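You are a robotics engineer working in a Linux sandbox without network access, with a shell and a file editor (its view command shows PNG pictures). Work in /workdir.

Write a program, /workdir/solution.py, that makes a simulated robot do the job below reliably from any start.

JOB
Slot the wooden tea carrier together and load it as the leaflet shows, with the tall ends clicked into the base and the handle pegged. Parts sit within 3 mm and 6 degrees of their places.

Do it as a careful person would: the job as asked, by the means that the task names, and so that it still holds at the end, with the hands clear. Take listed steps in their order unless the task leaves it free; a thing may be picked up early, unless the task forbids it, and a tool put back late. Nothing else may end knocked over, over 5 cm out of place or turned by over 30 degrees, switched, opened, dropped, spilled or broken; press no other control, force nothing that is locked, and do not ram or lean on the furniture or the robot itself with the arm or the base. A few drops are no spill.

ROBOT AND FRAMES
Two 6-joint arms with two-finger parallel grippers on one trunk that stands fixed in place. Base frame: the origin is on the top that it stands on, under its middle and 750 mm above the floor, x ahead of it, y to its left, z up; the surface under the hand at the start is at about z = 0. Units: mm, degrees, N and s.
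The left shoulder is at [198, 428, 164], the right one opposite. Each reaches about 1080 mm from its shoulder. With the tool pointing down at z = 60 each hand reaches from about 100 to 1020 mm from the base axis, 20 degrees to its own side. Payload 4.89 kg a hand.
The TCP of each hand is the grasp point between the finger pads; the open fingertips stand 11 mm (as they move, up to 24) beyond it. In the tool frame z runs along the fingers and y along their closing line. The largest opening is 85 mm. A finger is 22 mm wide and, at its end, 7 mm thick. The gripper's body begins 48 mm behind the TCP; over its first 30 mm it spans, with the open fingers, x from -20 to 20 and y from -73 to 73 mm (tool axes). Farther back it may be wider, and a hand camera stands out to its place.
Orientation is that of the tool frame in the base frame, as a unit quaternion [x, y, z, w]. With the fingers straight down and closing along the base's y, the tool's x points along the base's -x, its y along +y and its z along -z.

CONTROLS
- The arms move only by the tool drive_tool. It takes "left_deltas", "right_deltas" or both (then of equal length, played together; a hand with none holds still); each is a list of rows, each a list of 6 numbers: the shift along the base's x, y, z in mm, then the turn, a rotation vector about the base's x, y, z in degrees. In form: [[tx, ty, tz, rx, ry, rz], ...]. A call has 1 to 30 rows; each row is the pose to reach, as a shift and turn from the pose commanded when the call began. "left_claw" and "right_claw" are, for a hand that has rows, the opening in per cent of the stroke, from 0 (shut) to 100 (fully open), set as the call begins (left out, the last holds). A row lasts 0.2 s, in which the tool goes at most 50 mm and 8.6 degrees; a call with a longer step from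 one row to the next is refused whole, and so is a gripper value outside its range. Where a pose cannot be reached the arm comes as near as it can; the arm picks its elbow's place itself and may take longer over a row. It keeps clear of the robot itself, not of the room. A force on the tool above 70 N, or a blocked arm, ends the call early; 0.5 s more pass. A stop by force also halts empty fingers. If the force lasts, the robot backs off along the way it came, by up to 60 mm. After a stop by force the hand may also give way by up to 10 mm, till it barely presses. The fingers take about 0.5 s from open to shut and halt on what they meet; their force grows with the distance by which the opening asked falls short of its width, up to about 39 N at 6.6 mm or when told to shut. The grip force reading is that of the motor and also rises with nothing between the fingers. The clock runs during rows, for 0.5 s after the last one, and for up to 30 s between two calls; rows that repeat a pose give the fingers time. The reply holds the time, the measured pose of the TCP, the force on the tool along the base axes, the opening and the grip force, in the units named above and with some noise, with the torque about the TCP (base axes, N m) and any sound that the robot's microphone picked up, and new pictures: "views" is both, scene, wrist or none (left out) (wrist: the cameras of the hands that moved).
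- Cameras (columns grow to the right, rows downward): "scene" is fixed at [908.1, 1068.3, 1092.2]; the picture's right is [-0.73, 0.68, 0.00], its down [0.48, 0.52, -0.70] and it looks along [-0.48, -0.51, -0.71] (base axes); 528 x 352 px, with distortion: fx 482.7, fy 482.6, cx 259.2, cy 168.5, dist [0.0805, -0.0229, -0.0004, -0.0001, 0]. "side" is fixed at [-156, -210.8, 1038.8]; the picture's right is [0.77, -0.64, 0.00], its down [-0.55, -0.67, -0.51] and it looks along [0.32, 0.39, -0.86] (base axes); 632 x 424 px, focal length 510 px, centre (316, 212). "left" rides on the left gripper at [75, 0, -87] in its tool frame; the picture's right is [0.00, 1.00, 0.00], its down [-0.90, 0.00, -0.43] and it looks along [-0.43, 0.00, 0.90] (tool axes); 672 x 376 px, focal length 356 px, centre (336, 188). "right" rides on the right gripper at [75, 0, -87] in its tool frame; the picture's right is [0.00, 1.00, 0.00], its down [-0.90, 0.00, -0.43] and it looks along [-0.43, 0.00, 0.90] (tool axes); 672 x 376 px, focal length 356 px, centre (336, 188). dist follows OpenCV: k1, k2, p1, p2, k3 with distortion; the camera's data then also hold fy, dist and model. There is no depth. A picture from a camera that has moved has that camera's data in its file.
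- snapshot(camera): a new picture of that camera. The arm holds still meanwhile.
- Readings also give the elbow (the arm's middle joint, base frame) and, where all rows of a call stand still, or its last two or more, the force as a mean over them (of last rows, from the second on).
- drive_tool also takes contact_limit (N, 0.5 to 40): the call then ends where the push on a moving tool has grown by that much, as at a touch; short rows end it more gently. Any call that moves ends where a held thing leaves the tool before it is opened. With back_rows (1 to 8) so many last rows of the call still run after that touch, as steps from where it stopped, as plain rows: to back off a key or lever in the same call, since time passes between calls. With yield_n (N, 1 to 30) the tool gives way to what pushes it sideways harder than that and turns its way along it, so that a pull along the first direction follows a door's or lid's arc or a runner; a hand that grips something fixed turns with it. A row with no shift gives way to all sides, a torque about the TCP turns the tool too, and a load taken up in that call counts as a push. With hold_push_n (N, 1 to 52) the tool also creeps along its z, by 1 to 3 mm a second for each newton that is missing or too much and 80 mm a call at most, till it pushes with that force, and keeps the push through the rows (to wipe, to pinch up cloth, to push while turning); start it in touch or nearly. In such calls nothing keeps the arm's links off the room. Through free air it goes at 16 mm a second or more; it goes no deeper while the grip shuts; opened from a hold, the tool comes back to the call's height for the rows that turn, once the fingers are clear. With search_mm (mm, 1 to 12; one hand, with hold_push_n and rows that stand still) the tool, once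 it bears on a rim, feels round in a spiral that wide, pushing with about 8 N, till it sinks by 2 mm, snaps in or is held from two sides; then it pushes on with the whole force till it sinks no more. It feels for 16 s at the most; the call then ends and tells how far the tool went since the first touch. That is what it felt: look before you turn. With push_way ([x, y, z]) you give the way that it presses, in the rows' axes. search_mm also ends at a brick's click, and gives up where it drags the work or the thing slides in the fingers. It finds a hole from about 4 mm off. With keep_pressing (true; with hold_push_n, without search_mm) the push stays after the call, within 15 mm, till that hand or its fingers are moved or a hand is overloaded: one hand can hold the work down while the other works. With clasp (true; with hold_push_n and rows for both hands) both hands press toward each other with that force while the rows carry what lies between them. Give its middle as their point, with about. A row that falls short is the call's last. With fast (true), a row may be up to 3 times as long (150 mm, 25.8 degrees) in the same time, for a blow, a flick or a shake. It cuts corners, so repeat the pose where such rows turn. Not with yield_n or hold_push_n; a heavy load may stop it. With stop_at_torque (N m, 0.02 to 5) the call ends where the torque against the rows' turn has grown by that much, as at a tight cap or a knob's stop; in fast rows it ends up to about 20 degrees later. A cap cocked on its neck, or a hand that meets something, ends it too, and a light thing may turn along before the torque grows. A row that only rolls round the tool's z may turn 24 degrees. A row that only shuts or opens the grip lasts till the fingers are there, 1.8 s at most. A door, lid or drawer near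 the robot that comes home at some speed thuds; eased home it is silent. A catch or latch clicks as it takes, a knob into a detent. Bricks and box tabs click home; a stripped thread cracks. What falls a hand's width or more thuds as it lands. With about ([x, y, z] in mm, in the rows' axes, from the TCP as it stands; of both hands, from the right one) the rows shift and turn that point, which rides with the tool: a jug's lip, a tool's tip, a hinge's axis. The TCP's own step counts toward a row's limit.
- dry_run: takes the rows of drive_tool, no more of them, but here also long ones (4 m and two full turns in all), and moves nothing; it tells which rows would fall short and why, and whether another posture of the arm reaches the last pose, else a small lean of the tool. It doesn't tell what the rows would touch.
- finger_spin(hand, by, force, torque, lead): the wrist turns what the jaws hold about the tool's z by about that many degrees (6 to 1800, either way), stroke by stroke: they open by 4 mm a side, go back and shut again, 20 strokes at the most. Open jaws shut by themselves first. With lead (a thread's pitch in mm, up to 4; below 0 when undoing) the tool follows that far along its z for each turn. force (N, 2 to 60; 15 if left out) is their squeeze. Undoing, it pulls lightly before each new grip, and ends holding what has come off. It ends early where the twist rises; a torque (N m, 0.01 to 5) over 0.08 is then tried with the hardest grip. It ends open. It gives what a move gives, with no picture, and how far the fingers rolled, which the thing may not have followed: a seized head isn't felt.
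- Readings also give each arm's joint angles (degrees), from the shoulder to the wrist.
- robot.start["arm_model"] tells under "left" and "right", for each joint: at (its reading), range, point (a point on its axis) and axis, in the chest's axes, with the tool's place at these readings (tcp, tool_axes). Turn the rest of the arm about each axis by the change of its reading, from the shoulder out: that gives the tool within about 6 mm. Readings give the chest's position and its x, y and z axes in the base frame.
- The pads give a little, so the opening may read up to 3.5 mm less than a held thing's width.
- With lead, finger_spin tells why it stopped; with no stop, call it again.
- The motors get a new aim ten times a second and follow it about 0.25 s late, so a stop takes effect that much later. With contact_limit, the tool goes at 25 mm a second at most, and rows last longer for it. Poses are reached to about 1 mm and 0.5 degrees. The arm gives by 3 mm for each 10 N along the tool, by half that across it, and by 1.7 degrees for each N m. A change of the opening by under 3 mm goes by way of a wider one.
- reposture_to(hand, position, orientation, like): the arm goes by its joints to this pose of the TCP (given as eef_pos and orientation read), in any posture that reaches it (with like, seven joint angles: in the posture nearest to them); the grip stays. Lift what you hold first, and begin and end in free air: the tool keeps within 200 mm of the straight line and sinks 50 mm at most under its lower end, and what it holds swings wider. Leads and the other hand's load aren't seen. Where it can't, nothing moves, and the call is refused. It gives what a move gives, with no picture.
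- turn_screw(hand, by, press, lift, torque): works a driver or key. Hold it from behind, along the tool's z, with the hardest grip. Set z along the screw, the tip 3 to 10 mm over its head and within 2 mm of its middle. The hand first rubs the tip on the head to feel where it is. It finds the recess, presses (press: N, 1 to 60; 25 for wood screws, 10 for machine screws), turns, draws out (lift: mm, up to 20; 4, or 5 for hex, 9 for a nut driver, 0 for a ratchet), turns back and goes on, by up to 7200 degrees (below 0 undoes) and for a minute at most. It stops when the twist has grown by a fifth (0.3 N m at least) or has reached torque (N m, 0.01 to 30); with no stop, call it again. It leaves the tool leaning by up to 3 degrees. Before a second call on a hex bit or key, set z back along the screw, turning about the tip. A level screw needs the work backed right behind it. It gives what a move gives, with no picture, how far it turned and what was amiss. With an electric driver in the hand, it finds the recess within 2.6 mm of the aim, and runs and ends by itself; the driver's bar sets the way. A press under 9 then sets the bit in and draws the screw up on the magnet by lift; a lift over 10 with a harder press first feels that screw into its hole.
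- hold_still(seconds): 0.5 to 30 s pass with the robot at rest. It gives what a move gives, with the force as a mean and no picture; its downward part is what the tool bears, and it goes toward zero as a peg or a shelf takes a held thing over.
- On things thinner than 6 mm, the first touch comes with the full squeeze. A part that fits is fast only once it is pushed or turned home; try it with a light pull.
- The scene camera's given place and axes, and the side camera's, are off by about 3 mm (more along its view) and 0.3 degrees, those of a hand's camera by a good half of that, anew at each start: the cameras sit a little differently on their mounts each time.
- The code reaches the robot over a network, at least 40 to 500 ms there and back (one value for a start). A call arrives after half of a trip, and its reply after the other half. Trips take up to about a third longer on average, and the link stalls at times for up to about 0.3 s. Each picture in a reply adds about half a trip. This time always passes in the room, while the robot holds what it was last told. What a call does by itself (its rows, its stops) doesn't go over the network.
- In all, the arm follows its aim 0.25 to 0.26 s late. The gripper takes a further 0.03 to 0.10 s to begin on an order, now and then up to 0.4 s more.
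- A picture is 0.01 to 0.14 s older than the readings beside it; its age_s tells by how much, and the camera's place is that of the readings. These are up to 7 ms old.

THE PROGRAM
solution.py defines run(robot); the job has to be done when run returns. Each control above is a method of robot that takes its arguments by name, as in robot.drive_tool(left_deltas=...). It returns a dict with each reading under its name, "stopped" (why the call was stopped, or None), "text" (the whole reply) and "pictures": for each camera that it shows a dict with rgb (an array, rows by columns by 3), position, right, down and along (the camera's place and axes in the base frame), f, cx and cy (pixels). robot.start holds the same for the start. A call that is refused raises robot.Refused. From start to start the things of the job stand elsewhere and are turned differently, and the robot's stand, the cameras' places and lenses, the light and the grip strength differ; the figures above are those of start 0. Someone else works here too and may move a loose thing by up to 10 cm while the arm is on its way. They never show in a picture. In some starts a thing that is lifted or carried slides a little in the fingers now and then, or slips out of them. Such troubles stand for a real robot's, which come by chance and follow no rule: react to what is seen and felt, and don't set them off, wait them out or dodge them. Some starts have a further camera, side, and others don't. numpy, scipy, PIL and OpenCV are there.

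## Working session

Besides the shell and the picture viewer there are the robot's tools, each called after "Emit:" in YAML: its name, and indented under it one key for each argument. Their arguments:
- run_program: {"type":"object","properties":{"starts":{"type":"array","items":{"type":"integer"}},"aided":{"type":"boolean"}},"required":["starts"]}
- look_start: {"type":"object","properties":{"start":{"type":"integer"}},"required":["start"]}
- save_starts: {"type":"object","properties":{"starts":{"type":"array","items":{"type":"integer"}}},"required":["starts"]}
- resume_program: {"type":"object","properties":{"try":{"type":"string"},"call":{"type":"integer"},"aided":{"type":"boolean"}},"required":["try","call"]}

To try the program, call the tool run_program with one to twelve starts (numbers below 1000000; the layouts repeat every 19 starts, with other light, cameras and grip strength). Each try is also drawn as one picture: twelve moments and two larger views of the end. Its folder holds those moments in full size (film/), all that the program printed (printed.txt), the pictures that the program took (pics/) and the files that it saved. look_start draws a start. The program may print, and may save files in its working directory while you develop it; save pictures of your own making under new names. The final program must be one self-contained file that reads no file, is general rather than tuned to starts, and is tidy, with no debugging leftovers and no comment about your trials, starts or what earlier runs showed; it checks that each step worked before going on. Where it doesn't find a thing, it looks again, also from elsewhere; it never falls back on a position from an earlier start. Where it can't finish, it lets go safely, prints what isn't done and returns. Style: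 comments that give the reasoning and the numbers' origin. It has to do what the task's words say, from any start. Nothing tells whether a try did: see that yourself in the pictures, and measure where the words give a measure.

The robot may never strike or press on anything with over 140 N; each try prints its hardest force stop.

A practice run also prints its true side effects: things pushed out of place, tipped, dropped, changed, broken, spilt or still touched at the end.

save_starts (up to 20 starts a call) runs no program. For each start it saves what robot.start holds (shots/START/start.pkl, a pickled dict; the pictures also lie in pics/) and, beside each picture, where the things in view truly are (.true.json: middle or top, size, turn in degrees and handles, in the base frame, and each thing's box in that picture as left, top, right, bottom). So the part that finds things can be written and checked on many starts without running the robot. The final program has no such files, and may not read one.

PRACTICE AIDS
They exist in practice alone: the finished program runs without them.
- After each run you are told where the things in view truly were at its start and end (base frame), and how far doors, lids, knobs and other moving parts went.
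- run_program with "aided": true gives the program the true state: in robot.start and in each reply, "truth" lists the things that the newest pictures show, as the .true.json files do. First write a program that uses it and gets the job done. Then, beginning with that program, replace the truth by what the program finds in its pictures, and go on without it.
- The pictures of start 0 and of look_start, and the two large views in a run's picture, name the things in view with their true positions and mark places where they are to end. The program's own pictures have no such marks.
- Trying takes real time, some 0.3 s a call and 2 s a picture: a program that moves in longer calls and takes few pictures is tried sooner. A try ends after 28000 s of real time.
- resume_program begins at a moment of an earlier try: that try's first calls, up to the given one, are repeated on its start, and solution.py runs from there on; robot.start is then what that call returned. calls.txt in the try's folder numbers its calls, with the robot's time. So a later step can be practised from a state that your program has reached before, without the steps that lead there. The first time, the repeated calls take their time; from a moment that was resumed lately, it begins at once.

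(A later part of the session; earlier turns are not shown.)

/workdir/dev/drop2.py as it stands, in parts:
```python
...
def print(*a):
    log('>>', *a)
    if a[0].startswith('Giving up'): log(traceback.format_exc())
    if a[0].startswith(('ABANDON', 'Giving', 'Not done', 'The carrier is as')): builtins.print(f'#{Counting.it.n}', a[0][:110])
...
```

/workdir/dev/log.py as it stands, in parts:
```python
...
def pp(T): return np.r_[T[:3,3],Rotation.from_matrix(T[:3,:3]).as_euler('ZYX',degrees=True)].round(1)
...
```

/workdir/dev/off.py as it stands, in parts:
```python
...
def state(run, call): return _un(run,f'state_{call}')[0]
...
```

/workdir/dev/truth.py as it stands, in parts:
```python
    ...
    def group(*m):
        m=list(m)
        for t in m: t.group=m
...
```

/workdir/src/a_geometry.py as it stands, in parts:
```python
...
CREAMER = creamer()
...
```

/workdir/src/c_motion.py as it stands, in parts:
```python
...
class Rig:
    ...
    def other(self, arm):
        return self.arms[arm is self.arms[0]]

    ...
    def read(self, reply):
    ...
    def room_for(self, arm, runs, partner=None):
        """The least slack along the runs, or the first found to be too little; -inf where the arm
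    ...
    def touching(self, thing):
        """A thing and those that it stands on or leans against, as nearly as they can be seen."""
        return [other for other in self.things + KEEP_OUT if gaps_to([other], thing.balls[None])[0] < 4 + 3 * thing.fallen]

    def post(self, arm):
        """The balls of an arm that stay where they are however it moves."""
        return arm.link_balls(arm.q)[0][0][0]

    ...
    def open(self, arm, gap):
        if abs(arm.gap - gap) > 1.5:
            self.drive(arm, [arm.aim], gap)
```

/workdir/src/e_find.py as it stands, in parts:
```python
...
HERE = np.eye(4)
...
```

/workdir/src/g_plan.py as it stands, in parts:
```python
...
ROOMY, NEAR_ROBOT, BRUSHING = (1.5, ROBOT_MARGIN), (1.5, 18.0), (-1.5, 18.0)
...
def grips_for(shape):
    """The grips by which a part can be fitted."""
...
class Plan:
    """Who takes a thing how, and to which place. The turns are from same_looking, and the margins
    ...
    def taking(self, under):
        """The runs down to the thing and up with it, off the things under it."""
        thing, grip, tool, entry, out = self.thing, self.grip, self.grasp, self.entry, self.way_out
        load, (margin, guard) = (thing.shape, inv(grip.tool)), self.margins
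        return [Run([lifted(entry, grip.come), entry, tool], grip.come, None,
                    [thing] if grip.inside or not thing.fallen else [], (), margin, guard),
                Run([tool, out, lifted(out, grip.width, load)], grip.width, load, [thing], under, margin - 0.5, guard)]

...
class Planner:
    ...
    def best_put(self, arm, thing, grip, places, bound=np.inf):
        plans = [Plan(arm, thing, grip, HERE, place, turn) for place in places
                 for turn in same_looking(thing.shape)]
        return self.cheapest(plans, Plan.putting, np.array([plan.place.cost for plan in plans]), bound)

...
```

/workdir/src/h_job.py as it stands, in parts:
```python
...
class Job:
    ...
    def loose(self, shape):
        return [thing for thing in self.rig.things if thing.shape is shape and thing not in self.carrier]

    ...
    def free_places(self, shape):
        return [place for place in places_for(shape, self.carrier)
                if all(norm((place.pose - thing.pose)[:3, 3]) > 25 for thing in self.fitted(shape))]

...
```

Emit:
run_program:
  starts: [101,102,103,104,105,106,107,108,109,110,111,112]
  aided: true

```text
start 101: the program ran to its end; ended at 1288 s after 802 calls; force stops 0; side effects: none; picture: runs/037_start101/film.png
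truly, at the start (base frame, mm): grooved base middle [377.0, -11.0, 9.0], turned 88.0 degrees; cross board middle [371.0, 278.0, 31.0], turned -82.0 degrees; cross board middle [376.0, 239.0, 31.0], turned -82.0 degrees; centre board middle [338.0, -327.0, 26.0], turned -90.0 degrees; side rail middle [378.0, -327.0, 26.0], turned -90.0 degrees; side rail middle [418.0, -327.0, 26.0], turned -90.0 degrees; handle bar middle [325.0, 420.0, 31.0], turned 0.0 degrees; locking peg middle [168.0, 48.0, 25.0], turned -142.0 degrees; locking peg middle [410.0, 492.0, 25.0], turned 170.0 degrees; flowered tea cup middle [9.0, -257.0, 34.0], turned -106.0 degrees; flowered tea cup middle [68.0, -140.0, 34.0], turned -42.0 degrees; flowered tea cup middle [203.0, -69.0, 34.0], turned -94.0 degrees; flowered tea cup middle [236.0, -261.0, 34.0], turned -142.0 degrees; steel creamer middle [126.0, -278.0, 37.0], turned 73.0 degrees; blue sugar pot middle [228.0, -536.0, 29.0], turned 155.0 degrees; blue pot lid middle [108.0, 267.0, 14.0], turned -45.0 degrees
truly, at the end (base frame, mm): grooved base middle [378.0, -10.0, 9.0], turned 87.0 degrees; cross board middle [376.0, -48.0, 34.0], turned -93.0 degrees; cross board middle [380.0, 28.0, 34.0], turned -93.0 degrees; centre board middle [379.0, -10.0, 39.0], turned -93.0 degrees; side rail middle [304.0, -6.0, 39.0], turned -93.0 degrees; side rail middle [452.0, -13.0, 39.0], turned -93.0 degrees; handle bar middle [378.0, -10.0, 122.0], turned 87.0 degrees; locking peg middle [386.0, 120.0, 130.0], turned -115.0 degrees; locking peg middle [371.0, -140.0, 130.0], turned 107.0 degrees; flowered tea cup middle [419.0, 63.0, 52.0], turned 25.0 degrees; flowered tea cup middle [411.0, -87.0, 52.0], turned -29.0 degrees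; flowered tea cup middle [345.0, 68.0, 52.0], turned -129.0 degrees; flowered tea cup middle [337.0, -84.0, 52.0], turned -160.0 degrees; steel creamer middle [341.0, -9.0, 55.0], turned -94.0 degrees; blue sugar pot middle [416.0, -12.0, 47.0], turned -119.0 degrees; blue pot lid middle [416.0, -12.0, 83.0], turned -19.0 degrees
#575 mend cup 0.61
#670 mend cup 0.57
#802 The carrier is assembled and loaded.

start 102: the program ran to its end; ended at 1477 s after 753 calls; force stops 0; side effects: none; picture: runs/037_start102/film.png
truly, at the start (base frame, mm): grooved base middle [295.0, 186.0, 9.0], turned -91.0 degrees; cross board middle [322.0, 469.0, 31.0], turned -99.0 degrees; cross board middle [315.0, 430.0, 31.0], turned -99.0 degrees; centre board middle [392.0, -115.0, 26.0], turned -90.0 degrees; side rail middle [432.0, -115.0, 26.0], turned -90.0 degrees; side rail middle [472.0, -115.0, 26.0], turned -90.0 degrees; handle bar middle [317.0, 616.0, 31.0], turned 0.0 degrees; locking peg middle [256.0, 724.0, 25.0], turned -50.0 degrees; locking peg middle [434.0, 662.0, 25.0], turned -23.0 degrees; flowered tea cup middle [115.0, 134.0, 34.0], turned -180.0 degrees; flowered tea cup middle [460.0, 95.0, 34.0], turned -8.0 degrees; flowered tea cup middle [450.0, 208.0, 34.0], turned -117.0 degrees; flowered tea cup middle [258.0, -10.0, 34.0], turned -118.0 degrees; steel creamer middle [116.0, -202.0, 37.0], turned 141.0 degrees; blue pot lid middle [144.0, 256.0, 14.0], turned 98.0 degrees; tall end board middle [328.0, 509.0, 72.0], turned -99.0 degrees
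truly, at the end (base frame, mm): grooved base middle [294.0, 186.0, 9.0], turned -91.0 degrees; cross board middle [295.0, 224.0, 34.0], turned -91.0 degrees; cross board middle [294.0, 148.0, 34.0], turned -91.0 degrees; centre board middle [294.0, 185.0, 39.0], turned -90.0 degrees; side rail middle [221.0, 186.0, 39.0], turned -91.0 degrees; side rail middle [368.0, 185.0, 39.0], turned -91.0 degrees; handle bar middle [294.0, 187.0, 122.0], turned -91.0 degrees; locking peg middle [292.0, 57.0, 130.0], turned 55.0 degrees; locking peg middle [296.0, 317.0, 130.0], turned -53.0 degrees; flowered tea cup middle [257.0, 110.0, 52.0], turned 118.0 degrees; flowered tea cup middle [332.0, 261.0, 52.0], turned 41.0 degrees; flowered tea cup middle [258.0, 262.0, 52.0], turned -132.0 degrees; flowered tea cup middle [330.0, 110.0, 52.0], turned -41.0 degrees; steel creamer middle [257.0, 186.0, 55.0], turned -89.0 degrees; blue sugar pot middle [331.0, 185.0, 47.0], turned 0.0 degrees; blue pot lid middle [332.0, 186.0, 83.0], turned 157.0 degrees
#313 Trouble: there is no room to put the handle bar in as it is held.
#477 Trouble: the cup is not where it was.
#687 mend creamer 0.74
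#753 The carrier is assembled and loaded.

start 103: the program ran to its end; ended at 1061 s after 623 calls; force stops 0; side effects: none; picture: runs/037_start103/film.png
truly, at the start (base frame, mm): grooved base middle [179.0, 215.0, 9.0], turned 178.0 degrees; cross board middle [345.0, 475.0, 31.0], turned -90.0 degrees; cross board middle [345.0, 435.0, 31.0], turned -90.0 degrees; centre board middle [378.0, -152.0, 26.0], turned -89.0 degrees; side rail middle [418.0, -151.0, 26.0], turned -89.0 degrees; side rail middle [458.0, -150.0, 26.0], turned -89.0 degrees; handle bar middle [392.0, 656.0, 31.0], turned -1.0 degrees; locking peg middle [218.0, 370.0, 25.0], turned -175.0 degrees; locking peg middle [495.0, 562.0, 7.0], turned 3.0 degrees; flowered tea cup middle [370.0, 92.0, 34.0], turned -152.0 degrees; flowered tea cup middle [296.0, -143.0, 34.0], turned -90.0 degrees; flowered tea cup middle [165.0, -67.0, 34.0], turned -44.0 degrees; flowered tea cup middle [563.0, -85.0, 34.0], turned 73.0 degrees; steel creamer middle [114.0, 35.0, 37.0], turned -170.0 degrees; blue sugar pot middle [202.0, -236.0, 29.0], turned 46.0 degrees; blue pot lid middle [378.0, 311.0, 14.0], turned -53.0 degrees
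truly, at the end (base frame, mm): grooved base middle [313.0, 134.0, 9.0], turned 178.0 degrees; cross board middle [351.0, 133.0, 34.0], turned 178.0 degrees; cross board middle [275.0, 135.0, 34.0], turned 178.0 degrees; centre board middle [313.0, 135.0, 39.0], turned -2.0 degrees; side rail middle [310.0, 60.0, 39.0], turned -2.0 degrees; side rail middle [315.0, 208.0, 39.0], turned -2.0 degrees; handle bar middle [313.0, 134.0, 122.0], turned 178.0 degrees; locking peg middle [183.0, 138.0, 130.0], turned -161.0 degrees; locking peg middle [443.0, 131.0, 130.0], turned -20.0 degrees; flowered tea cup middle [237.0, 174.0, 52.0], turned -126.0 degrees; flowered tea cup middle [236.0, 100.0, 52.0], turned -32.0 degrees; flowered tea cup middle [389.0, 169.0, 52.0], turned -89.0 degrees; flowered tea cup middle [387.0, 95.0, 52.0], turned 64.0 degrees; steel creamer middle [114.0, 35.0, 37.0], turned -170.0 degrees; blue sugar pot middle [314.0, 171.0, 47.0], turned 104.0 degrees; blue pot lid middle [378.0, 311.0, 14.0], turned -53.0 degrees
solution.py:3128: UserWarning: Gimbal lock detected. Setting third angle to zero since it is not possible to uniquely determine all angles.
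  f = getattr(cls, name); setattr(cls, name, lambda *a, **k: g(f, *a, **k))
#110 The carrier is drawn to where the arms have room.
#456 Trouble: the cup is not where it was.
#623 Trouble: no hand can bring the creamer to its place.
#623 Trouble: no hand can bring the creamer to its place.
#623 Giving up: no hand can bring the creamer to its place.
#623 Not done: creamer not in its place, lid not in its place.

start 104: the program ran to its end; ended at 1312 s after 825 calls; force stops 0; side effects: none; picture: runs/037_start104/film.png
truly, at the start (base frame, mm): grooved base middle [293.0, 81.0, 9.0], turned -6.0 degrees; cross board middle [381.0, 387.0, 31.0], turned -91.0 degrees; cross board middle [380.0, 347.0, 31.0], turned -91.0 degrees; centre board middle [372.0, -206.0, 26.0], turned -95.0 degrees; side rail middle [412.0, -209.0, 26.0], turned -95.0 degrees; side rail middle [451.0, -213.0, 26.0], turned -95.0 degrees; handle bar middle [340.0, 527.0, 31.0], turned -1.0 degrees; locking peg middle [166.0, 220.0, 25.0], turned -71.0 degrees; locking peg middle [473.0, 575.0, 25.0], turned 99.0 degrees; flowered tea cup middle [194.0, -100.0, 34.0], turned 99.0 degrees; flowered tea cup middle [137.0, -236.0, 34.0], turned 69.0 degrees; flowered tea cup middle [291.0, -123.0, 34.0], turned -4.0 degrees; flowered tea cup middle [638.0, -206.0, 34.0], turned -180.0 degrees; steel creamer middle [232.0, -230.0, 37.0], turned 176.0 degrees; blue sugar pot middle [225.0, -318.0, 29.0], turned -85.0 degrees; blue pot lid middle [79.0, 228.0, 14.0], turned -24.0 degrees
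truly, at the end (base frame, mm): grooved base middle [293.0, 85.0, 9.0], turned -7.0 degrees; cross board middle [331.0, 81.0, 34.0], turned 173.0 degrees; cross board middle [255.0, 90.0, 34.0], turned 173.0 degrees; centre board middle [293.0, 86.0, 39.0], turned -7.0 degrees; side rail middle [284.0, 12.0, 39.0], turned -7.0 degrees; side rail middle [302.0, 159.0, 39.0], turned -7.0 degrees; handle bar middle [293.0, 85.0, 122.0], turned 172.0 degrees; locking peg middle [422.0, 68.0, 130.0], turned -19.0 degrees; locking peg middle [164.0, 102.0, 130.0], turned -20.0 degrees; flowered tea cup middle [373.0, 111.0, 52.0], turned 98.0 degrees; flowered tea cup middle [224.0, 132.0, 52.0], turned 123.0 degrees; flowered tea cup middle [214.0, 59.0, 52.0], turned -37.0 degrees; flowered tea cup middle [363.0, 39.0, 52.0], turned 171.0 degrees; steel creamer middle [289.0, 48.0, 55.0], turned -7.0 degrees; blue sugar pot middle [297.0, 121.0, 47.0], turned -34.0 degrees; blue pot lid middle [297.0, 121.0, 83.0], turned -46.0 degrees
#720 mend creamer 0.67
#797 mend cup 0.55
#825 The carrier is assembled and loaded.

start 105: the program ran to its end; ended at 1433 s after 775 calls; force stops 0; side effects: none; picture: runs/037_start105/film.png
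truly, at the start (base frame, mm): grooved base middle [295.0, 200.0, 9.0], turned -90.0 degrees; cross board middle [324.0, 464.0, 31.0], turned -82.0 degrees; cross board middle [329.0, 424.0, 31.0], turned -82.0 degrees; centre board middle [382.0, -97.0, 26.0], turned -83.0 degrees; side rail middle [422.0, -92.0, 26.0], turned -83.0 degrees; side rail middle [462.0, -87.0, 26.0], turned -83.0 degrees; handle bar middle [337.0, 619.0, 31.0], turned 0.0 degrees; locking peg middle [246.0, 710.0, 25.0], turned 108.0 degrees; locking peg middle [296.0, 684.0, 25.0], turned -20.0 degrees; flowered tea cup middle [82.0, 86.0, 34.0], turned -173.0 degrees; flowered tea cup middle [104.0, -72.0, 34.0], turned -58.0 degrees; flowered tea cup middle [79.0, 189.0, 34.0], turned 166.0 degrees; flowered tea cup middle [284.0, -63.0, 34.0], turned 18.0 degrees; steel creamer middle [142.0, -210.0, 37.0], turned 103.0 degrees; blue sugar pot middle [443.0, 185.0, 29.0], turned -17.0 degrees; blue pot lid middle [64.0, 303.0, 14.0], turned 79.0 degrees
truly, at the end (base frame, mm): grooved base middle [292.0, 200.0, 9.0], turned -91.0 degrees; cross board middle [291.0, 162.0, 34.0], turned -92.0 degrees; cross board middle [293.0, 238.0, 34.0], turned -92.0 degrees; centre board middle [292.0, 201.0, 39.0], turned -91.0 degrees; side rail middle [219.0, 202.0, 39.0], turned -91.0 degrees; side rail middle [367.0, 198.0, 39.0], turned -91.0 degrees; handle bar middle [292.0, 199.0, 122.0], turned -92.0 degrees; locking peg middle [296.0, 329.0, 130.0], turned 1.0 degrees; locking peg middle [288.0, 70.0, 130.0], turned -112.0 degrees; flowered tea cup middle [327.0, 123.0, 52.0], turned 173.0 degrees; flowered tea cup middle [252.0, 125.0, 52.0], turned -106.0 degrees; flowered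 tea cup middle [331.0, 275.0, 52.0], turned 164.0 degrees; flowered tea cup middle [257.0, 277.0, 52.0], turned 44.0 degrees; steel creamer middle [255.0, 201.0, 55.0], turned -91.0 degrees; blue sugar pot middle [330.0, 200.0, 47.0], turned 27.0 degrees; blue pot lid middle [329.0, 200.0, 83.0], turned 118.0 degrees
#577 mend cup 0.73
#718 Trouble: the lid slipped out of the left hand.
#775 The carrier is assembled and loaded.

start 106: the program ran to its end; ended at 1630 s after 801 calls; force stops 0; side effects: none; picture: runs/037_start106/film.png
truly, at the start (base frame, mm): grooved base middle [175.0, 143.0, 9.0], turned 98.0 degrees; cross board middle [313.0, 410.0, 31.0], turned -93.0 degrees; cross board middle [311.0, 370.0, 31.0], turned -93.0 degrees; centre board middle [342.0, -157.0, 26.0], turned -96.0 degrees; side rail middle [382.0, -161.0, 26.0], turned -96.0 degrees; side rail middle [421.0, -166.0, 26.0], turned -96.0 degrees; handle bar middle [328.0, 566.0, 31.0], turned 1.0 degrees; locking peg middle [103.0, 524.0, 25.0], turned 63.0 degrees; locking peg middle [270.0, 620.0, 25.0], turned -176.0 degrees; flowered tea cup middle [-10.0, -110.0, 34.0], turned -111.0 degrees; flowered tea cup middle [241.0, -64.0, 34.0], turned -86.0 degrees; flowered tea cup middle [365.0, 69.0, 34.0], turned 47.0 degrees; flowered tea cup middle [152.0, -154.0, 34.0], turned -100.0 degrees; steel creamer middle [117.0, -276.0, 37.0], turned 156.0 degrees; blue sugar pot middle [204.0, -293.0, 29.0], turned -104.0 degrees; blue pot lid middle [-67.0, 222.0, 14.0], turned 83.0 degrees
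truly, at the end (base frame, mm): grooved base middle [187.0, 45.0, 9.0], turned 98.0 degrees; cross board middle [193.0, 7.0, 34.0], turned -81.0 degrees; cross board middle [182.0, 83.0, 34.0], turned -81.0 degrees; centre board middle [187.0, 45.0, 39.0], turned -82.0 degrees; side rail middle [261.0, 56.0, 39.0], turned -82.0 degrees; side rail middle [114.0, 34.0, 39.0], turned -82.0 degrees; handle bar middle [187.0, 46.0, 122.0], turned -81.0 degrees; locking peg middle [167.0, 174.0, 130.0], turned 46.0 degrees; locking peg middle [207.0, -82.0, 130.0], turned 57.0 degrees; flowered tea cup middle [139.0, 115.0, 52.0], turned -114.0 degrees; flowered tea cup middle [212.0, 125.0, 52.0], turned -64.0 degrees; flowered tea cup middle [234.0, -24.0, 52.0], turned 86.0 degrees; flowered tea cup middle [161.0, -36.0, 52.0], turned -77.0 degrees; steel creamer middle [152.0, 43.0, 55.0], turned -117.0 degrees; blue sugar pot middle [225.0, 51.0, 47.0], turned -80.0 degrees; blue pot lid middle [225.0, 52.0, 83.0], turned 1.0 degrees
#106 The carrier is drawn to where the arms have room.
#643 Trouble: the creamer is not where it was.
#686 mend creamer 3.19
#707 mend creamer 2.63
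#728 mend creamer 3.32
#801 Not done: creamer off its place.

start 107: the program ran to its end; ended at 1152 s after 730 calls; force stops 0; side effects: none; picture: runs/037_start107/film.png
truly, at the start (base frame, mm): grooved base middle [350.0, 216.0, 9.0], turned 96.0 degrees; cross board middle [345.0, 475.0, 31.0], turned -90.0 degrees; cross board middle [345.0, 435.0, 31.0], turned -90.0 degrees; centre board middle [379.0, -133.0, 26.0], turned -91.0 degrees; side rail middle [419.0, -134.0, 26.0], turned -91.0 degrees; side rail middle [459.0, -135.0, 26.0], turned -91.0 degrees; handle bar middle [279.0, 637.0, 31.0], turned -4.0 degrees; locking peg middle [181.0, 333.0, 25.0], turned -102.0 degrees; locking peg middle [468.0, 549.0, 25.0], turned -80.0 degrees; flowered tea cup middle [109.0, 284.0, 34.0], turned -128.0 degrees; flowered tea cup middle [125.0, -98.0, 34.0], turned -12.0 degrees; flowered tea cup middle [189.0, 179.0, 34.0], turned -177.0 degrees; flowered tea cup middle [165.0, 66.0, 34.0], turned -132.0 degrees; steel creamer middle [78.0, -194.0, 37.0], turned 29.0 degrees; blue sugar pot middle [278.0, -104.0, 29.0], turned 85.0 degrees; blue pot lid middle [61.0, 160.0, 14.0], turned -44.0 degrees
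truly, at the end (base frame, mm): grooved base middle [349.0, 217.0, 9.0], turned 96.0 degrees; cross board middle [353.0, 179.0, 34.0], turned -84.0 degrees; cross board middle [346.0, 255.0, 34.0], turned -84.0 degrees; centre board middle [350.0, 217.0, 39.0], turned -84.0 degrees; side rail middle [275.0, 210.0, 39.0], turned -84.0 degrees; side rail middle [423.0, 224.0, 39.0], turned -84.0 degrees; handle bar middle [349.0, 218.0, 122.0], turned 96.0 degrees; locking peg middle [362.0, 88.0, 130.0], turned -21.0 degrees; locking peg middle [335.0, 346.0, 130.0], turned -105.0 degrees; flowered tea cup middle [394.0, 145.0, 52.0], turned -125.0 degrees; flowered tea cup middle [379.0, 295.0, 52.0], turned -24.0 degrees; flowered tea cup middle [305.0, 289.0, 52.0], turned -136.0 degrees; flowered tea cup middle [320.0, 137.0, 52.0], turned -128.0 degrees; steel creamer middle [311.0, 213.0, 55.0], turned -84.0 degrees; blue sugar pot middle [386.0, 220.0, 47.0], turned 101.0 degrees; blue pot lid middle [387.0, 220.0, 83.0], turned -38.0 degrees
#512 mend cup 0.64
#603 mend sugar pot 0.59
#661 mend creamer 1.92
#730 The carrier is assembled and loaded.

start 108: the program ran to its end; ended at 1403 s after 822 calls; force stops 0; side effects: none; picture: runs/037_start108/film.png
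truly, at the start (base frame, mm): grooved base middle [265.0, 52.0, 9.0], turned 11.0 degrees; cross board middle [334.0, 303.0, 31.0], turned -94.0 degrees; cross board middle [331.0, 263.0, 31.0], turned -94.0 degrees; centre board middle [339.0, -225.0, 26.0], turned -95.0 degrees; side rail middle [379.0, -228.0, 26.0], turned -95.0 degrees; side rail middle [419.0, -232.0, 26.0], turned -95.0 degrees; handle bar middle [269.0, 499.0, 31.0], turned -19.0 degrees; locking peg middle [-3.0, 281.0, 25.0], turned 106.0 degrees; locking peg middle [40.0, 67.0, 25.0], turned 89.0 degrees; flowered tea cup middle [57.0, -84.0, 34.0], turned 92.0 degrees; flowered tea cup middle [79.0, -172.0, 34.0], turned -165.0 degrees; flowered tea cup middle [-63.0, -265.0, 34.0], turned -92.0 degrees; flowered tea cup middle [256.0, -278.0, 34.0], turned 57.0 degrees; steel creamer middle [236.0, -395.0, 37.0], turned 95.0 degrees; blue sugar pot middle [135.0, -265.0, 29.0], turned -89.0 degrees; blue pot lid middle [-45.0, 178.0, 14.0], turned -77.0 degrees
truly, at the end (base frame, mm): grooved base middle [289.0, 93.0, 9.0], turned -1.0 degrees; cross board middle [327.0, 92.0, 34.0], turned 179.0 degrees; cross board middle [251.0, 93.0, 34.0], turned -1.0 degrees; centre board middle [290.0, 92.0, 39.0], turned -1.0 degrees; side rail middle [288.0, 19.0, 39.0], turned -1.0 degrees; side rail middle [291.0, 166.0, 39.0], turned -1.0 degrees; handle bar middle [290.0, 93.0, 122.0], turned 179.0 degrees; locking peg middle [161.0, 94.0, 130.0], turned 89.0 degrees; locking peg middle [421.0, 91.0, 130.0], turned 28.0 degrees; flowered tea cup middle [215.0, 130.0, 52.0], turned 142.0 degrees; flowered tea cup middle [364.0, 54.0, 52.0], turned -62.0 degrees; flowered tea cup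 middle [213.0, 57.0, 52.0], turned -168.0 degrees; flowered tea cup middle [366.0, 127.0, 52.0], turned 72.0 degrees; steel creamer middle [289.0, 56.0, 55.0], turned 0.0 degrees; blue sugar pot middle [290.0, 129.0, 47.0], turned -43.0 degrees; blue pot lid middle [289.0, 128.0, 83.0], turned -32.0 degrees
#74 The carrier is drawn to where the arms have room.
#91 The carrier is drawn to where the arms have room.
#362 Trouble: the peg is not where it was.
#519 mend cup 0.60
#546 Trouble: the cup is not where it was.
#655 mend cup 0.97
#757 mend creamer 0.77
#822 The carrier is assembled and loaded.

start 109: the program ran to its end; ended at 1422 s after 953 calls; force stops 0; side effects: none; picture: runs/037_start109/film.png
truly, at the start (base frame, mm): grooved base middle [252.0, 162.0, 9.0], turned -8.0 degrees; cross board middle [325.0, 426.0, 31.0], turned -90.0 degrees; cross board middle [325.0, 386.0, 31.0], turned -90.0 degrees; centre board middle [334.0, -191.0, 26.0], turned -87.0 degrees; side rail middle [374.0, -189.0, 26.0], turned -87.0 degrees; side rail middle [414.0, -187.0, 26.0], turned -87.0 degrees; handle bar middle [316.0, 574.0, 31.0], turned -1.0 degrees; locking peg middle [11.0, 229.0, 25.0], turned 175.0 degrees; locking peg middle [197.0, 426.0, 25.0], turned -113.0 degrees; flowered tea cup middle [201.0, -45.0, 34.0], turned 125.0 degrees; flowered tea cup middle [217.0, -250.0, 34.0], turned -71.0 degrees; flowered tea cup middle [-10.0, -230.0, 34.0], turned 96.0 degrees; flowered tea cup middle [96.0, -111.0, 34.0], turned -79.0 degrees; steel creamer middle [88.0, -264.0, 37.0], turned -61.0 degrees; blue sugar pot middle [201.0, -157.0, 29.0], turned -164.0 degrees; blue pot lid middle [36.0, 99.0, 14.0], turned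 -163.0 degrees
truly, at the end (base frame, mm): grooved base middle [256.0, 160.0, 9.0], turned -8.0 degrees; cross board middle [293.0, 155.0, 34.0], turned 172.0 degrees; cross board middle [218.0, 166.0, 34.0], turned 172.0 degrees; centre board middle [256.0, 160.0, 39.0], turned -8.0 degrees; side rail middle [266.0, 233.0, 39.0], turned -8.0 degrees; side rail middle [246.0, 87.0, 39.0], turned -8.0 degrees; handle bar middle [256.0, 160.0, 122.0], turned 172.0 degrees; locking peg middle [127.0, 177.0, 130.0], turned -139.0 degrees; locking peg middle [384.0, 142.0, 130.0], turned 91.0 degrees; flowered tea cup middle [175.0, 133.0, 52.0], turned -167.0 degrees; flowered tea cup middle [327.0, 113.0, 52.0], turned -34.0 degrees; flowered tea cup middle [186.0, 208.0, 52.0], turned 120.0 degrees; flowered tea cup middle [337.0, 187.0, 52.0], turned -57.0 degrees; steel creamer middle [251.0, 125.0, 55.0], turned -7.0 degrees; blue sugar pot middle [261.0, 198.0, 47.0], turned -130.0 degrees; blue pot lid middle [261.0, 197.0, 83.0], turned -141.0 degrees
#638 Trouble: the peg does not go into its place.
#828 Trouble: the right hand fell short of [ -92. -256.  643.].
#901 mend lid 0.67
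#931 mend handle bar 1.32
#953 The carrier is assembled and loaded.

start 110: the program ran to its end; ended at 1189 s after 722 calls; force stops 0; side effects: none; picture: runs/037_start110/film.png
truly, at the start (base frame, mm): grooved base middle [295.0, 200.0, 9.0], turned -90.0 degrees; cross board middle [387.0, 475.0, 31.0], turned -98.0 degrees; cross board middle [382.0, 435.0, 31.0], turned -98.0 degrees; centre board middle [385.0, -101.0, 26.0], turned -96.0 degrees; side rail middle [425.0, -105.0, 26.0], turned -96.0 degrees; side rail middle [464.0, -109.0, 26.0], turned -96.0 degrees; handle bar middle [325.0, 620.0, 31.0], turned 0.0 degrees; locking peg middle [102.0, 270.0, 25.0], turned 158.0 degrees; locking peg middle [461.0, 329.0, 25.0], turned -134.0 degrees; flowered tea cup middle [122.0, 217.0, 34.0], turned 178.0 degrees; flowered tea cup middle [211.0, 13.0, 34.0], turned -107.0 degrees; flowered tea cup middle [465.0, 263.0, 34.0], turned 176.0 degrees; flowered tea cup middle [206.0, -295.0, 34.0], turned 113.0 degrees; steel creamer middle [87.0, 88.0, 37.0], turned 103.0 degrees; blue sugar pot middle [220.0, -84.0, 29.0], turned -141.0 degrees; blue pot lid middle [294.0, 726.0, 14.0], turned 57.0 degrees
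truly, at the end (base frame, mm): grooved base middle [299.0, 200.0, 9.0], turned -89.0 degrees; cross board middle [300.0, 162.0, 34.0], turned -89.0 degrees; cross board middle [299.0, 238.0, 34.0], turned -89.0 degrees; centre board middle [300.0, 200.0, 39.0], turned -89.0 degrees; side rail middle [226.0, 200.0, 39.0], turned -89.0 degrees; side rail middle [374.0, 201.0, 39.0], turned -89.0 degrees; handle bar middle [300.0, 201.0, 122.0], turned -89.0 degrees; locking peg middle [298.0, 331.0, 130.0], turned 113.0 degrees; locking peg middle [301.0, 70.0, 130.0], turned -175.0 degrees; flowered tea cup middle [337.0, 277.0, 52.0], turned 100.0 degrees; flowered tea cup middle [262.0, 276.0, 52.0], turned -105.0 degrees; flowered tea cup middle [337.0, 123.0, 52.0], turned 134.0 degrees; flowered tea cup middle [264.0, 124.0, 52.0], turned -140.0 degrees; steel creamer middle [264.0, 200.0, 55.0], turned -87.0 degrees; blue sugar pot middle [337.0, 201.0, 47.0], turned -124.0 degrees; blue pot lid middle [337.0, 201.0, 83.0], turned -76.0 degrees
#651 mend creamer 0.62
#722 The carrier is assembled and loaded.

start 111: the program ran to its end; ended at 1239 s after 756 calls; force stops 0; side effects: none; picture: runs/037_start111/film.png
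truly, at the start (base frame, mm): grooved base middle [302.0, 202.0, 9.0], turned 177.0 degrees; cross board middle [277.0, 429.0, 31.0], turned -94.0 degrees; cross board middle [274.0, 389.0, 31.0], turned -94.0 degrees; centre board middle [326.0, -163.0, 26.0], turned -90.0 degrees; side rail middle [366.0, -163.0, 26.0], turned -90.0 degrees; side rail middle [406.0, -163.0, 26.0], turned -90.0 degrees; handle bar middle [273.0, 573.0, 31.0], turned 2.0 degrees; locking peg middle [1.0, 284.0, 25.0], turned -38.0 degrees; locking peg middle [419.0, 375.0, 25.0], turned 112.0 degrees; flowered tea cup middle [200.0, 40.0, 34.0], turned 88.0 degrees; flowered tea cup middle [367.0, 32.0, 34.0], turned 7.0 degrees; flowered tea cup middle [481.0, -235.0, 34.0], turned 28.0 degrees; flowered tea cup middle [84.0, -300.0, 34.0], turned 155.0 degrees; steel creamer middle [244.0, -136.0, 37.0], turned -133.0 degrees; blue sugar pot middle [152.0, -127.0, 29.0], turned 139.0 degrees; blue pot lid middle [147.0, 641.0, 14.0], turned 88.0 degrees
truly, at the end (base frame, mm): grooved base middle [300.0, 187.0, 9.0], turned 177.0 degrees; cross board middle [338.0, 185.0, 34.0], turned 177.0 degrees; cross board middle [262.0, 189.0, 34.0], turned -3.0 degrees; centre board middle [300.0, 186.0, 39.0], turned -3.0 degrees; side rail middle [303.0, 261.0, 39.0], turned -3.0 degrees; side rail middle [296.0, 113.0, 39.0], turned 177.0 degrees; handle bar middle [301.0, 186.0, 122.0], turned 177.0 degrees; locking peg middle [431.0, 180.0, 130.0], turned -146.0 degrees; locking peg middle [172.0, 192.0, 130.0], turned 35.0 degrees; flowered tea cup middle [226.0, 227.0, 52.0], turned 144.0 degrees; flowered tea cup middle [378.0, 220.0, 52.0], turned 65.0 degrees; flowered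 tea cup middle [373.0, 146.0, 52.0], turned 70.0 degrees; flowered tea cup middle [222.0, 153.0, 52.0], turned 4.0 degrees; steel creamer middle [298.0, 149.0, 55.0], turned -2.0 degrees; blue sugar pot middle [302.0, 223.0, 47.0], turned -152.0 degrees; blue pot lid middle [303.0, 222.0, 83.0], turned 56.0 degrees
#66 The carrier is drawn to where the arms have room.
#687 mend lid 0.57
#710 mend lid 0.57
#732 mend lid 0.65
#756 The carrier is assembled and loaded.

start 112: the program ran to its end; ended at 1379 s after 760 calls; force stops 0; side effects: none; picture: runs/037_start112/film.png
truly, at the start (base frame, mm): grooved base middle [341.0, 10.0, 9.0], turned 22.0 degrees; cross board middle [275.0, 269.0, 31.0], turned -89.0 degrees; cross board middle [276.0, 229.0, 31.0], turned -89.0 degrees; centre board middle [390.0, -285.0, 26.0], turned -89.0 degrees; side rail middle [430.0, -284.0, 26.0], turned -89.0 degrees; side rail middle [470.0, -283.0, 26.0], turned -89.0 degrees; handle bar middle [360.0, 415.0, 31.0], turned -1.0 degrees; locking peg middle [135.0, 204.0, 25.0], turned -14.0 degrees; locking peg middle [129.0, 33.0, 25.0], turned 58.0 degrees; flowered tea cup middle [63.0, -182.0, 34.0], turned -90.0 degrees; flowered tea cup middle [210.0, -229.0, 34.0], turned 2.0 degrees; flowered tea cup middle [224.0, -395.0, 34.0], turned -10.0 degrees; flowered tea cup middle [591.0, -274.0, 34.0], turned 137.0 degrees; steel creamer middle [273.0, -495.0, 37.0], turned 129.0 degrees; blue sugar pot middle [161.0, -500.0, 29.0], turned -123.0 degrees; blue pot lid middle [333.0, 519.0, 14.0], turned 111.0 degrees
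truly, at the end (base frame, mm): grooved base middle [340.0, 9.0, 9.0], turned 23.0 degrees; cross board middle [375.0, 24.0, 34.0], turned -157.0 degrees; cross board middle [306.0, -7.0, 34.0], turned -157.0 degrees; centre board middle [341.0, 9.0, 39.0], turned -156.0 degrees; side rail middle [370.0, -60.0, 39.0], turned 23.0 degrees; side rail middle [312.0, 76.0, 39.0], turned 23.0 degrees; handle bar middle [341.0, 9.0, 122.0], turned 23.0 degrees; locking peg middle [222.0, -42.0, 130.0], turned -5.0 degrees; locking peg middle [460.0, 62.0, 130.0], turned 81.0 degrees; flowered tea cup middle [255.0, 11.0, 52.0], turned -33.0 degrees; flowered tea cup middle [425.0, 5.0, 52.0], turned 8.0 degrees; flowered tea cup middle [285.0, -56.0, 52.0], turned -79.0 degrees; flowered tea cup middle [396.0, 73.0, 52.0], turned 161.0 degrees; steel creamer middle [326.0, 43.0, 55.0], turned -157.0 degrees; blue sugar pot middle [355.0, -26.0, 47.0], turned -144.0 degrees; blue pot lid middle [354.0, -26.0, 83.0], turned 104.0 degrees
#505 mend cup 0.60
#734 mend creamer 0.55
#760 The carrier is assembled and loaded.
```

```bash
cd /workdir; cat dev/lg.sh; dev/lg.sh 037_start106 640 730 170 | grep -v "snap" | head -110
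```

```text
#!/bin/bash
# lg.sh run from to : log lines between two call numbers
awk -v a=$2 -v b=$3 '/^   #[0-9]+ /{n=substr($1,2)+0} n>=a && n<=b' /workdir/runs/$1/log.txt | sed 's/np.float64//g; s/\(left\|right\) joints allow[^]]*]//g; s/stopped in row \([0-9]*\).*tool got/STOP\1/; s/contact_limit/cl/; s/  */ /g' | cut -c1-${4:-170}
 #640 t1309 l 16 [ 115. -275.6 186. ] F [ 0.1 -0.4 -0.5] gap 61.6 
 confirm creamer True [ 0.3 -0.5 -0.6] 0.55
 #642 t1312 l 6 [ 116.2 -274.1 102. ] F [ 0.1 -0.3 -1.1] gap 61.6 
 confirm creamer False [0. 0. 0.] -0.0
>> Trouble: the creamer is not where it was.
 #644 t1318 l 11 {'cl': 8} [ 114.5 -271.9 187.5] F [ 0.1 -0.2 0.1] gap 61.6 
== step at #644 real 2344s cpu 91s
 #645 t1321 l 10 [ 197.3 -106.2 437.8] F [0.2 0.5 0. ] gap 61.6 
 #647 t1323 r 1 [ 82.6 -197. 641.1] F [ 0.6 -0.7 0.2] gap 12.9 
 #648 t1325 l 7 [ 121.5 -188.6 273.3] F [-0.5 0.8 -0.3] gap 61.6 
 confirm creamer True [ -0.7 0.2 -24.9] 0.54
== step at #649 real 2355s cpu 91s
GRASP creamer [ 118.1 -214.2 0. 121.4 -0. 0. ] left grip [ 0. -0. 74.7 -0. 0. 180. ] to base [ 0. 37. 18. 90. 0. 0.] drop 0
 #650 t1327 r 1 [ 82.6 -197. 641.1] F [-0.1 -1.2 -0.7] gap 12.9 
 #651 t1330 l 8 [ 115.8 -212.4 186.7] F [ 0.2 0. -0.2] gap 61.6 
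 confirm creamer True [ 0.5 0.2 -12.2] 0.58
 #653 t1334 l 9 [ 115.3 -213.5 102.1] F [-0.7 -0.3 -0.5] gap 61.6 
 confirm creamer True [-0.1 -0.4 -6.2] 0.47
 #655 t1336 l 4 [ 118.4 -214. 102.1] F [-0.3 0.3 0.3] gap 61.6 
 #656 t1338 l 2 [ 118.4 -214. 102.2] F [ 0.1 -0.7 -0.5] gap 61.6 
 #657 t1339 l 2 [ 118.2 -214.8 101.2] F [ 0.4 -0.4 -0.6] gap 61.6 
 #658 t1342 l 7 {'cl': 5} [ 117.1 -214.6 75.3] F [-0.1 0.8 -0.5] gap 61.6 
 #659 t1343 l 1 {'left_claw': 0.0} [ 117.1 -214.5 75.6] F [-0.2 0.4 1. ] gap 44.3 
 grasped at [ 118.1 -213.9 0. 103.1 0. 0. ] hold off [ 0.4 0. 0.1 -0. 0.3 0. ]
 #660 t1345 l 4 [ 117.3 -213.7 100.6] F [-0.3 0.2 -0.5] gap 44.3 
 #661 t1347 l 6 [ 117.5 -214.6 240.4] F [ 1.1 -0.3 -0.8] gap 44.3 
== step at #661 real 2385s cpu 92s
 #662 t1349 r 1 [ 82.6 -197. 641.1] F [-0.3 0.1 0.9] gap 12.9 
 #663 t1352 l 13 [146.2 40.2 240.8] F [ 0.5 0.7 -1.1] gap 44.3 
 confirm base True [ 0. -0.3 -0.2] 0.77
 #665 t1354 l 1 [146.2 40.2 241.6] F [-0.6 -0.4 -0.5] gap 44.3 
 #666 t1356 l 3 {'cl': 3} [145.2 40.4 229.5] F [ 0. 0.1 -0.5] gap 44.3 
 #667 t1360 r 12 [ 188.8 -121.2 346.8] F [-0.4 0.1 0.1] gap 12.9 
 measured m669 creamer 2 slip [-1.2 0.4 -0.4 -0.6 0.4 -0. ] host [-0.1 -0.4 -0.5 0. ] sup [29 67] goal [ 5.6 -2.5 136.7 1. -0.5 -0.6] TRUE [ 2.2 42.1 182. ] tilt 0 yaw -3
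 #670 t1363 l 2 [147. 39.8 227.4] F [-1. -0.4 -1.3] gap 44.3 
 #671 t1364 l 2 [146.2 38.9 227.2] F [-0.6 0.1 -0.3] gap 44.3 
 #672 t1369 l 21 {'cl': 2.5} [145.5 40.1 144.2] F [-0.1 0.3 0.1] gap 44.3 
 #673 t1371 l 2 {'cl': 2.5} [148.8 40.7 142.4] F [-0.1 0.2 0.1] gap 44.3 
 #674 t1374 l 11 {'cl': 2.5} [149.4 40.5 100.2] F [-0.1 0.1 -0.6] gap 44.3 
 #675 t1375 l 2 [150.6 39.4 100.1] F [-0.2 0. -1.5] gap 44.3 
 #676 t1377 l 2 [150.6 39.1 98.7] F [-1. 0.5 -0.8] gap 44.3 
 #677 t1378 l 2 [150.6 39.2 99.4] F [ 0.1 -0.3 -2. ] gap 44.3 
 #678 t1380 l 8 {'cl': 2.5} [151.1 40. 93.8] F [-0.4 -0.5 0.5] gap 44.3 STOP5
 lower True [-0.3 -1. 0.5 -0. -0. -0.5]
 #679 t1382 l 1 {'left_claw': 61.1764705882353} [151.1 40. 93.8] F [0.6 0.2 0.1] gap 51.9 
 #680 t1384 l 6 [150.9 39.8 124.3] F [-0.2 -0.1 0.3] gap 51.9 
 #681 t1386 l 4 [150.9 40. 187.1] F [-0.2 -0.6 0.9] gap 51.9 
 error c683 creamer 2 3.09 [ -0.3 -0.7 0.1 -18.5] sup 0.53 TRUE [ 0.3 36.3 46. ] tilt 0 yaw -35 mine-true [0.3 0.4 0.1] tilt 0.1
 #684 t1392 r 17 [ 239.2 -286.1 641.1] F [-0.3 0.4 -0.1] gap 12.9 
 #685 t1394 l 5 [144. 37.8 290.9] F [-0.4 0.5 -0.2] gap 51.9 
 error c686 creamer 3 3.19 [ -0.4 -0.7 0.1 -19.2] sup 0.55 TRUE [ 0.3 36.3 46. ] tilt 0 yaw -35 mine-true [0.3 0.2 0.1] tilt 0.2
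>> The creamer is in its place.
== step at #686 real 2469s cpu 95s
>> mend creamer 3.19
GRASP creamer [151.6 40.9 18.3 169.3 -0.1 -0.1] left grip [ 3.6 -0. 76.8 -0. 15. 180. ] to base [ 0. 37. 18. 90. 0. 0.] drop 0
 #687 t1397 l 1 {'left_claw': 71.76470588235294} [143.9 37.7 290.9] F [-0.3 0. 0.5] gap 60.7 
 #688 t1398 r 1 [ 239.3 -286. 641. ] F [-0.1 0.1 0.5] gap 12.9 
 #689 t1400 l 7 [147.8 40.8 241.5] F [ 0.1 -1. -0.7] gap 60.7 
 confirm base True [ 0.2 -0.1 -0. ] 0.75
 #691 t1403 l 6 [148.1 40.9 122.8] F [ 0.2 -1.2 0.2] gap 60.7 
 confirm base True [-0.2 -0.1 -0. ] 0.75
 #693 t1406 l 2 [148.7 41.1 121.5] F [-0.2 0. -0.3] gap 60.7 
 #694 t1408 l 7 {'cl': 5} [148.2 41.5 94.5] F [-0.9 -0.1 0.2] gap 60.7 
 #695 t1410 l 1 {'left_claw': 0.0} [148.2 41.5 94.7] F [-0.9 -0.8 1.1] gap 42.9 
 grasped at [151.9 40.9 18.3 167.6 -0.1 -0.1] hold off [-0.6 0. -1.2 -0. -0. 0. ]
 #696 t1415 r 18 [ 35.1 -78.1 225.8] F [-0.2 0. -0.5] gap 12.9 
 error c699 creamer 2 None [0. 0. 0. 0.] sup 0.23 TRUE [ 1.3 36.2 46. ] tilt 0 yaw -35 mine-true [-1.3 0.8 -0. ] tilt 0.0
 #700 t1419 l 1 {'left_claw': 61.1764705882353} [148.2 41.5 94.6] F [ 0.6 -0.2 -0.3] gap 52.1 
 #701 t1421 l 6 [147.7 41.9 124.6] F [0.3 0.1 0.1] gap 52.1 
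 #702 t1423 l 4 [148.6 41.7 188.5] F [ 0.5 0. -0.4] gap 52.1 
 error c704 creamer 2 0.79 [-0.7 -1.2 0.3 4.7] sup 0.47 TRUE [ 1.3 36.2 46. ] tilt 0 yaw -35 mine-true [-0.2 0.2 0.3] tilt 0.1
 #705 t1429 r 16 [ -93.3 -255.7 640.4] F [-0.6 0.4 -0.1] gap 12.9 
 #706 t1431 l 5 [143.2 40.9 291.8] F [-0.2 -0.8 0.5] gap 52.1 
 error c707 creamer 3 2.63 [ -1. -1. -0. -15.8] sup 0.51 TRUE [ 1.3 36.2 46. ] tilt 0 yaw -35 mine-true [-0.4 -0.2 -0. ] tilt 0.1
== step at #707 real 2540s cpu 98s
>> mend creamer 2.63
GRASP creamer [152.3 41.3 18.2 172.7 -0. -0.1] left grip [ 3.6 -0. 76.8 -0. 15. 180. ] to base [ 0. 37. 18. 90. 0. 0.] drop 0
 #708 t1434 l 1 {'left_claw': 71.76470588235294} [143.4 40.9 291.6] F [ 0.5 -0.9 -0.7] gap 60.7 
 #709 t1435 r 1 [ -93.2 -255.6 640.3] F [-0.7 -0.3 -0.5] gap 12.9 
 #710 t1437 l 5 [148.1 40.9 241.6] F [ 0.1 -0.2 0. ] gap 60.7 
 confirm base True [ 0.3 0. -0. ] 0.73
 #712 t1440 l 6 [149.1 41.1 121.3] F [0.3 0.1 0.3] gap 60.7 
 confirm base True [-0.1 0. 0. ] 0.74
 #714 t1443 l 2 [148.7 42.4 121.4] F [0.6 0.4 0.1] gap 60.7 
 #715 t1445 l 7 {'cl': 5} [147.7 42.4 95.8] F [0.3 0. 1.1] gap 60.7 
 #716 t1447 l 1 {'left_claw': 0.0} [147.9 42.5 96. ] F [-1.5 -1.4 2.3] gap 43.6 
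 grasped at [152.2 41.5 18.2 171.8 -0. -0.1] hold off [-0.8 0. 0.4 0. 0.1 0. ]
 #717 t1452 r 16 [ 34.7 -77. 226.3] F [0.3 0.7 1.5] gap 12.9 
 error c720 creamer 2 None [ 0. 0. 0. -0.] sup 0.11 TRUE [ 2.1 35.1 46. ] tilt 0 yaw -34 mine-true [-2.1 1.9 -0. ] tilt 0.0
 #721 t1456 l 1 {'left_claw': 61.1764705882353} [148.1 42.8 94.9] F [-0.4 -0.1 0.8] gap 52.4 
 #722 t1458 l 6 [147.8 43.1 125. ] F [ 0.1 -1.1 0.6] gap 52.4 
 #723 t1460 l 4 [146.7 41.9 188.7] F [1.2 0.2 0.1] gap 52.0 
 error c725 creamer 2 1.54 [-1.7 -2.5 0. 9.3] sup 0.5 TRUE [ 2.1 35.1 46. ] tilt 0 yaw -34 mine-true [ 0.3 0.3 -0. ] tilt 0.1
 #726 t1466 r 16 [ -92.1 -256.6 640.7] F [ 0.6 -0.5 0.6] gap 12.9 
 #727 t1468 l 5 [145.4 41.7 291.7] F [0.4 0.9 1. ] gap 52.5 
 error c728 creamer 3 3.32 [ -1.6 -2.6 0.1 -19.9] sup 0.53 TRUE [ 2.1 35.1 46. ] tilt 0 yaw -34 mine-true [0.3 0.4 0.1] tilt 0.2
== step at #728 real 2609s cpu 102s
>> mend creamer 3.32
GRASP creamer [152.8 42.9 18.5 168.5 -0. -0.1] left grip [ 3.6 -0. 76.8 -0. 15. 180. ] to base [ 0. 37. 18. 90. 0. 0.] drop 0
 #729 t1471 l 1 {'left_claw': 71.76470588235294} [145.4 41.6 291.4] F [ 0.2 0.3 -0.6] gap 61.0 
 #730 t1472 r 1 [ -92. -256.2 640.5] F [-0.1 -0.6 -0.2] gap 12.9 
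```

```bash
cd /workdir; grep -v "^   #" runs/037_start103/log.txt | tail -50 | cut -c1-200; ls runs/037_start103/state_6*
```

```text
 confirm base True [-0.5 -0.6 -0. ] 0.8
 measured m611 sugar pot 2 slip [ 1.  -1.9 -0.9 -1.4 -0.2 -0. ] host [ 0.   0.2 -0.2  0. ] sup [63 72] goal [ -4.5   1.3 135.3  -0.4   0.4  -1.1] TRUE [  0.4 -42.  173. ] tilt 1 yaw -75 mine-true [0. 
  lower True [ 1.   0.3  0.6  0.  -0.3 -0. ]
 error c623 sugar pot 2 0.16 [ 0.1 -0.4  0.1 -0. ] sup 0.71 TRUE [  0.3 -37.   38. ] tilt 0 yaw -74 mine-true [0.1 0.3 0.1] tilt 0.1
>> The sugar pot is in its place.
== step at #623 real 1928s cpu 99s
>> Trouble: no hand can bring the creamer to its place.
== step at #623 real 2022s cpu 177s
>> Trouble: no hand can bring the creamer to its place.
== step at #623 real 2105s cpu 255s
>> Trouble: no hand can bring the creamer to its place.
== step at #623 real 2176s cpu 324s
>> Trouble: no hand can bring the creamer to its place.
== step at #623 real 2246s cpu 392s
>> Trouble: no hand can bring the creamer to its place.
== step at #623 real 2331s cpu 471s
>> Trouble: no hand can bring the creamer to its place.
== step at #623 real 2410s cpu 546s
>> Trouble: no hand can bring the creamer to its place.
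== step at #623 real 2478s cpu 612s
>> Trouble: no hand can bring the creamer to its place.
== step at #623 real 2545s cpu 677s
>> Trouble: no hand can bring the creamer to its place.
== step at #623 real 2614s cpu 745s
>> Trouble: no hand can bring the creamer to its place.
== step at #623 real 2683s cpu 812s
>> Trouble: no hand can bring the creamer to its place.
>> Giving up: no hand can bring the creamer to its place.
Traceback (most recent call last):
  File "solution.py", line 3069, in run
    job.work()
    ~~~~~~~~^^
  File "solution.py", line 3036, in work
    self.step()
    ~~~~~~~~~^^
  File "solution.py", line 3128, in <lambda>
    f = getattr(cls, name); setattr(cls, name, lambda *a, **k: g(f, *a, **k))
                                                               ~^^^^^^^^^^^^
  File "solution.py", line 3132, in _
    Counting.it.job = s; save_state(s); log(f'== step at #{s.rig.robot.n} real {time.time() - s.rig.robot.t0:.0f}s cpu {time.process_time():.0f}s'); return f(s)
                                                                                                                                                            ~^^^
  File "solution.py", line 2807, in step
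    self.take_next()
    ~~~~~~~~~~~~~~^^
  File "solution.py", line 2848, in take_next
    raise NoWay(f"no hand can bring the {shape.name} to its place")
<run_path>.NoWay: no hand can bring the creamer to its place

>> Not done: creamer not in its place, lid not in its place.
== end at #623 real 2771s cpu 899s
runs/037_start103/state_603.pkl
runs/037_start103/state_623.pkl
runs/037_start103/state_68.pkl
```

```bash
cd /workdir; cat dev/k7.py | head -40; cat > /tmp/t1.py <<'E'
exec(open('/workdir/dev/off.py').read())
job=state('037_start103',623); rig,pl=job.rig,job.planner
for t in rig.things:
    if t is t.group[0]: print(t.name,pp(t.pose),t.fallen)
cr,=job.loose(CREAMER); places=job.free_places(CREAMER); print('place',pp(places[0].pose), len(pl.shunned))
pl.margins=NEAR_ROBOT
for arm in rig.arms:
    print(arm.name, arm.q)
    for g in grips_for(CREAMER):
        plan=Plan(arm,cr,g,HERE,margins=pl.margins)
        r=rig.room_for(arm,plan.taking(rig.touching(cr)),rig.post(rig.other(arm)))
        c,p=pl.best_put(arm,cr,g,places)
        if r>-3 or p: print('  ',round(g.cost),pp(g.tool),'take',round(r,1),'put',round(c))
E
python3 /tmp/t1.py | head -70
```

```text
"why no rough grip: k7.py files"
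import sys; files=sys.argv[1:]; sys.argv=['x','lib']; exec(open('/workdir/dev/k5.py').read())
for f in files:
    j,k=unsave(f); t=j.rig.things[k]; rig=j.rig; others=[o for o in rig.things if o is not t]; rows=[]; under=rig.touching(t); rig.robot_margin=18
    for g in rough_grips(t.shape):
        G=t.pose@same_looking(t.shape)@g.tool; ok=-G[:,2,2]>np.cos(np.radians(80))
        if ok.any():
            gp=gaps_to([GROUND]+others,Arm.carried_balls(G[ok],g.come)[0],10)
            rows+=[(x,g,T) for x,T in zip(gp,same_looking(t.shape)[ok])]
    rows.sort(key=lambda r:-r[0]); res=[]
    for x,g,T in rows[:4]:
        p=Plan(None,t,g,T); runs=p.taking(under)
        res.append(f'{x:.1f} w{g.width:.0f}/{g.come:.0f} '+' '.join(str(np.array([rig.room_for(a,[r],rig.post(rig.other(a))) for r in runs]).round()) for a in rig.arms))
    _print(f.split('/')[-1][:-4],'free',sum(r[0]>0 for r in rows),'|'.join(res))
leaflet [506.62 197.99  -0.     0.58  -0.     0.  ] False
base [312.83 134.24   0.74 178.06  -0.04   0.02] False
end rack [345.67 454.42  -0.     0.87   0.     0.  ] False
rail rack [ 417.09 -149.12   -0.    -88.51   -0.      0.  ] False
bar rack [393.4  638.85   0.    -0.3    0.    -0.  ] False
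lid [378.79 311.15  -0.    -0.     0.    -0.  ] False
creamer [113.38  34.52   0.   100.49   0.    -0.  ] False
place [311.58  97.26  18.76 -91.94  -0.02  -0.04] 10
left [ 83.8 -22.5 109.6  79.9 127.2 101.7]
   0 [ -0.     0.    74.73 180.     0.   180.  ] take -24.6 put 5
   6 [  3.57   0.    76.84 180.   -15.   180.  ] take -20.7 put 5
   14 [  7.4    0.    77.32 180.   -30.   180.  ] take -inf put 5
   24 [  7.59   0.    76.15 180.   -45.   180.  ] take -inf put 4
   36 [  7.26   0.    73.39 180.   -60.   180.  ] take -inf put 5
   13 [  3.31  -1.34  76.84 158.   -15.   180.  ] take -8.9 put 20
   21 [  6.86  -2.77  77.32 158.   -30.   180.  ] take -7.6 put 11
   31 [  7.04  -2.84  76.15 158.   -45.   180.  ] take -inf put 15
   43 [  6.73  -2.72  73.39 158.   -60.   180.  ] take -inf put 20
   13 [   3.31    1.34   76.84 -158.    -15.   -180.  ] take -inf put 18
   21 [   6.86    2.77   77.32 -158.    -30.   -180.  ] take -inf put 9
   31 [   7.04    2.84   76.15 -158.    -45.   -180.  ] take -inf put 14
   43 [   6.73    2.72   73.39 -158.    -60.   -180.  ] take -inf put 21Traceback (most recent call last):
  File "/tmp/t1.py", line 13, in <module>
    if r>-3 or p: print('  ',round(g.cost),pp(g.tool),'take',round(r,1),'put',round(c))
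                                                                              ~~~~~^^^
OverflowError: cannot convert float infinity to integer
```

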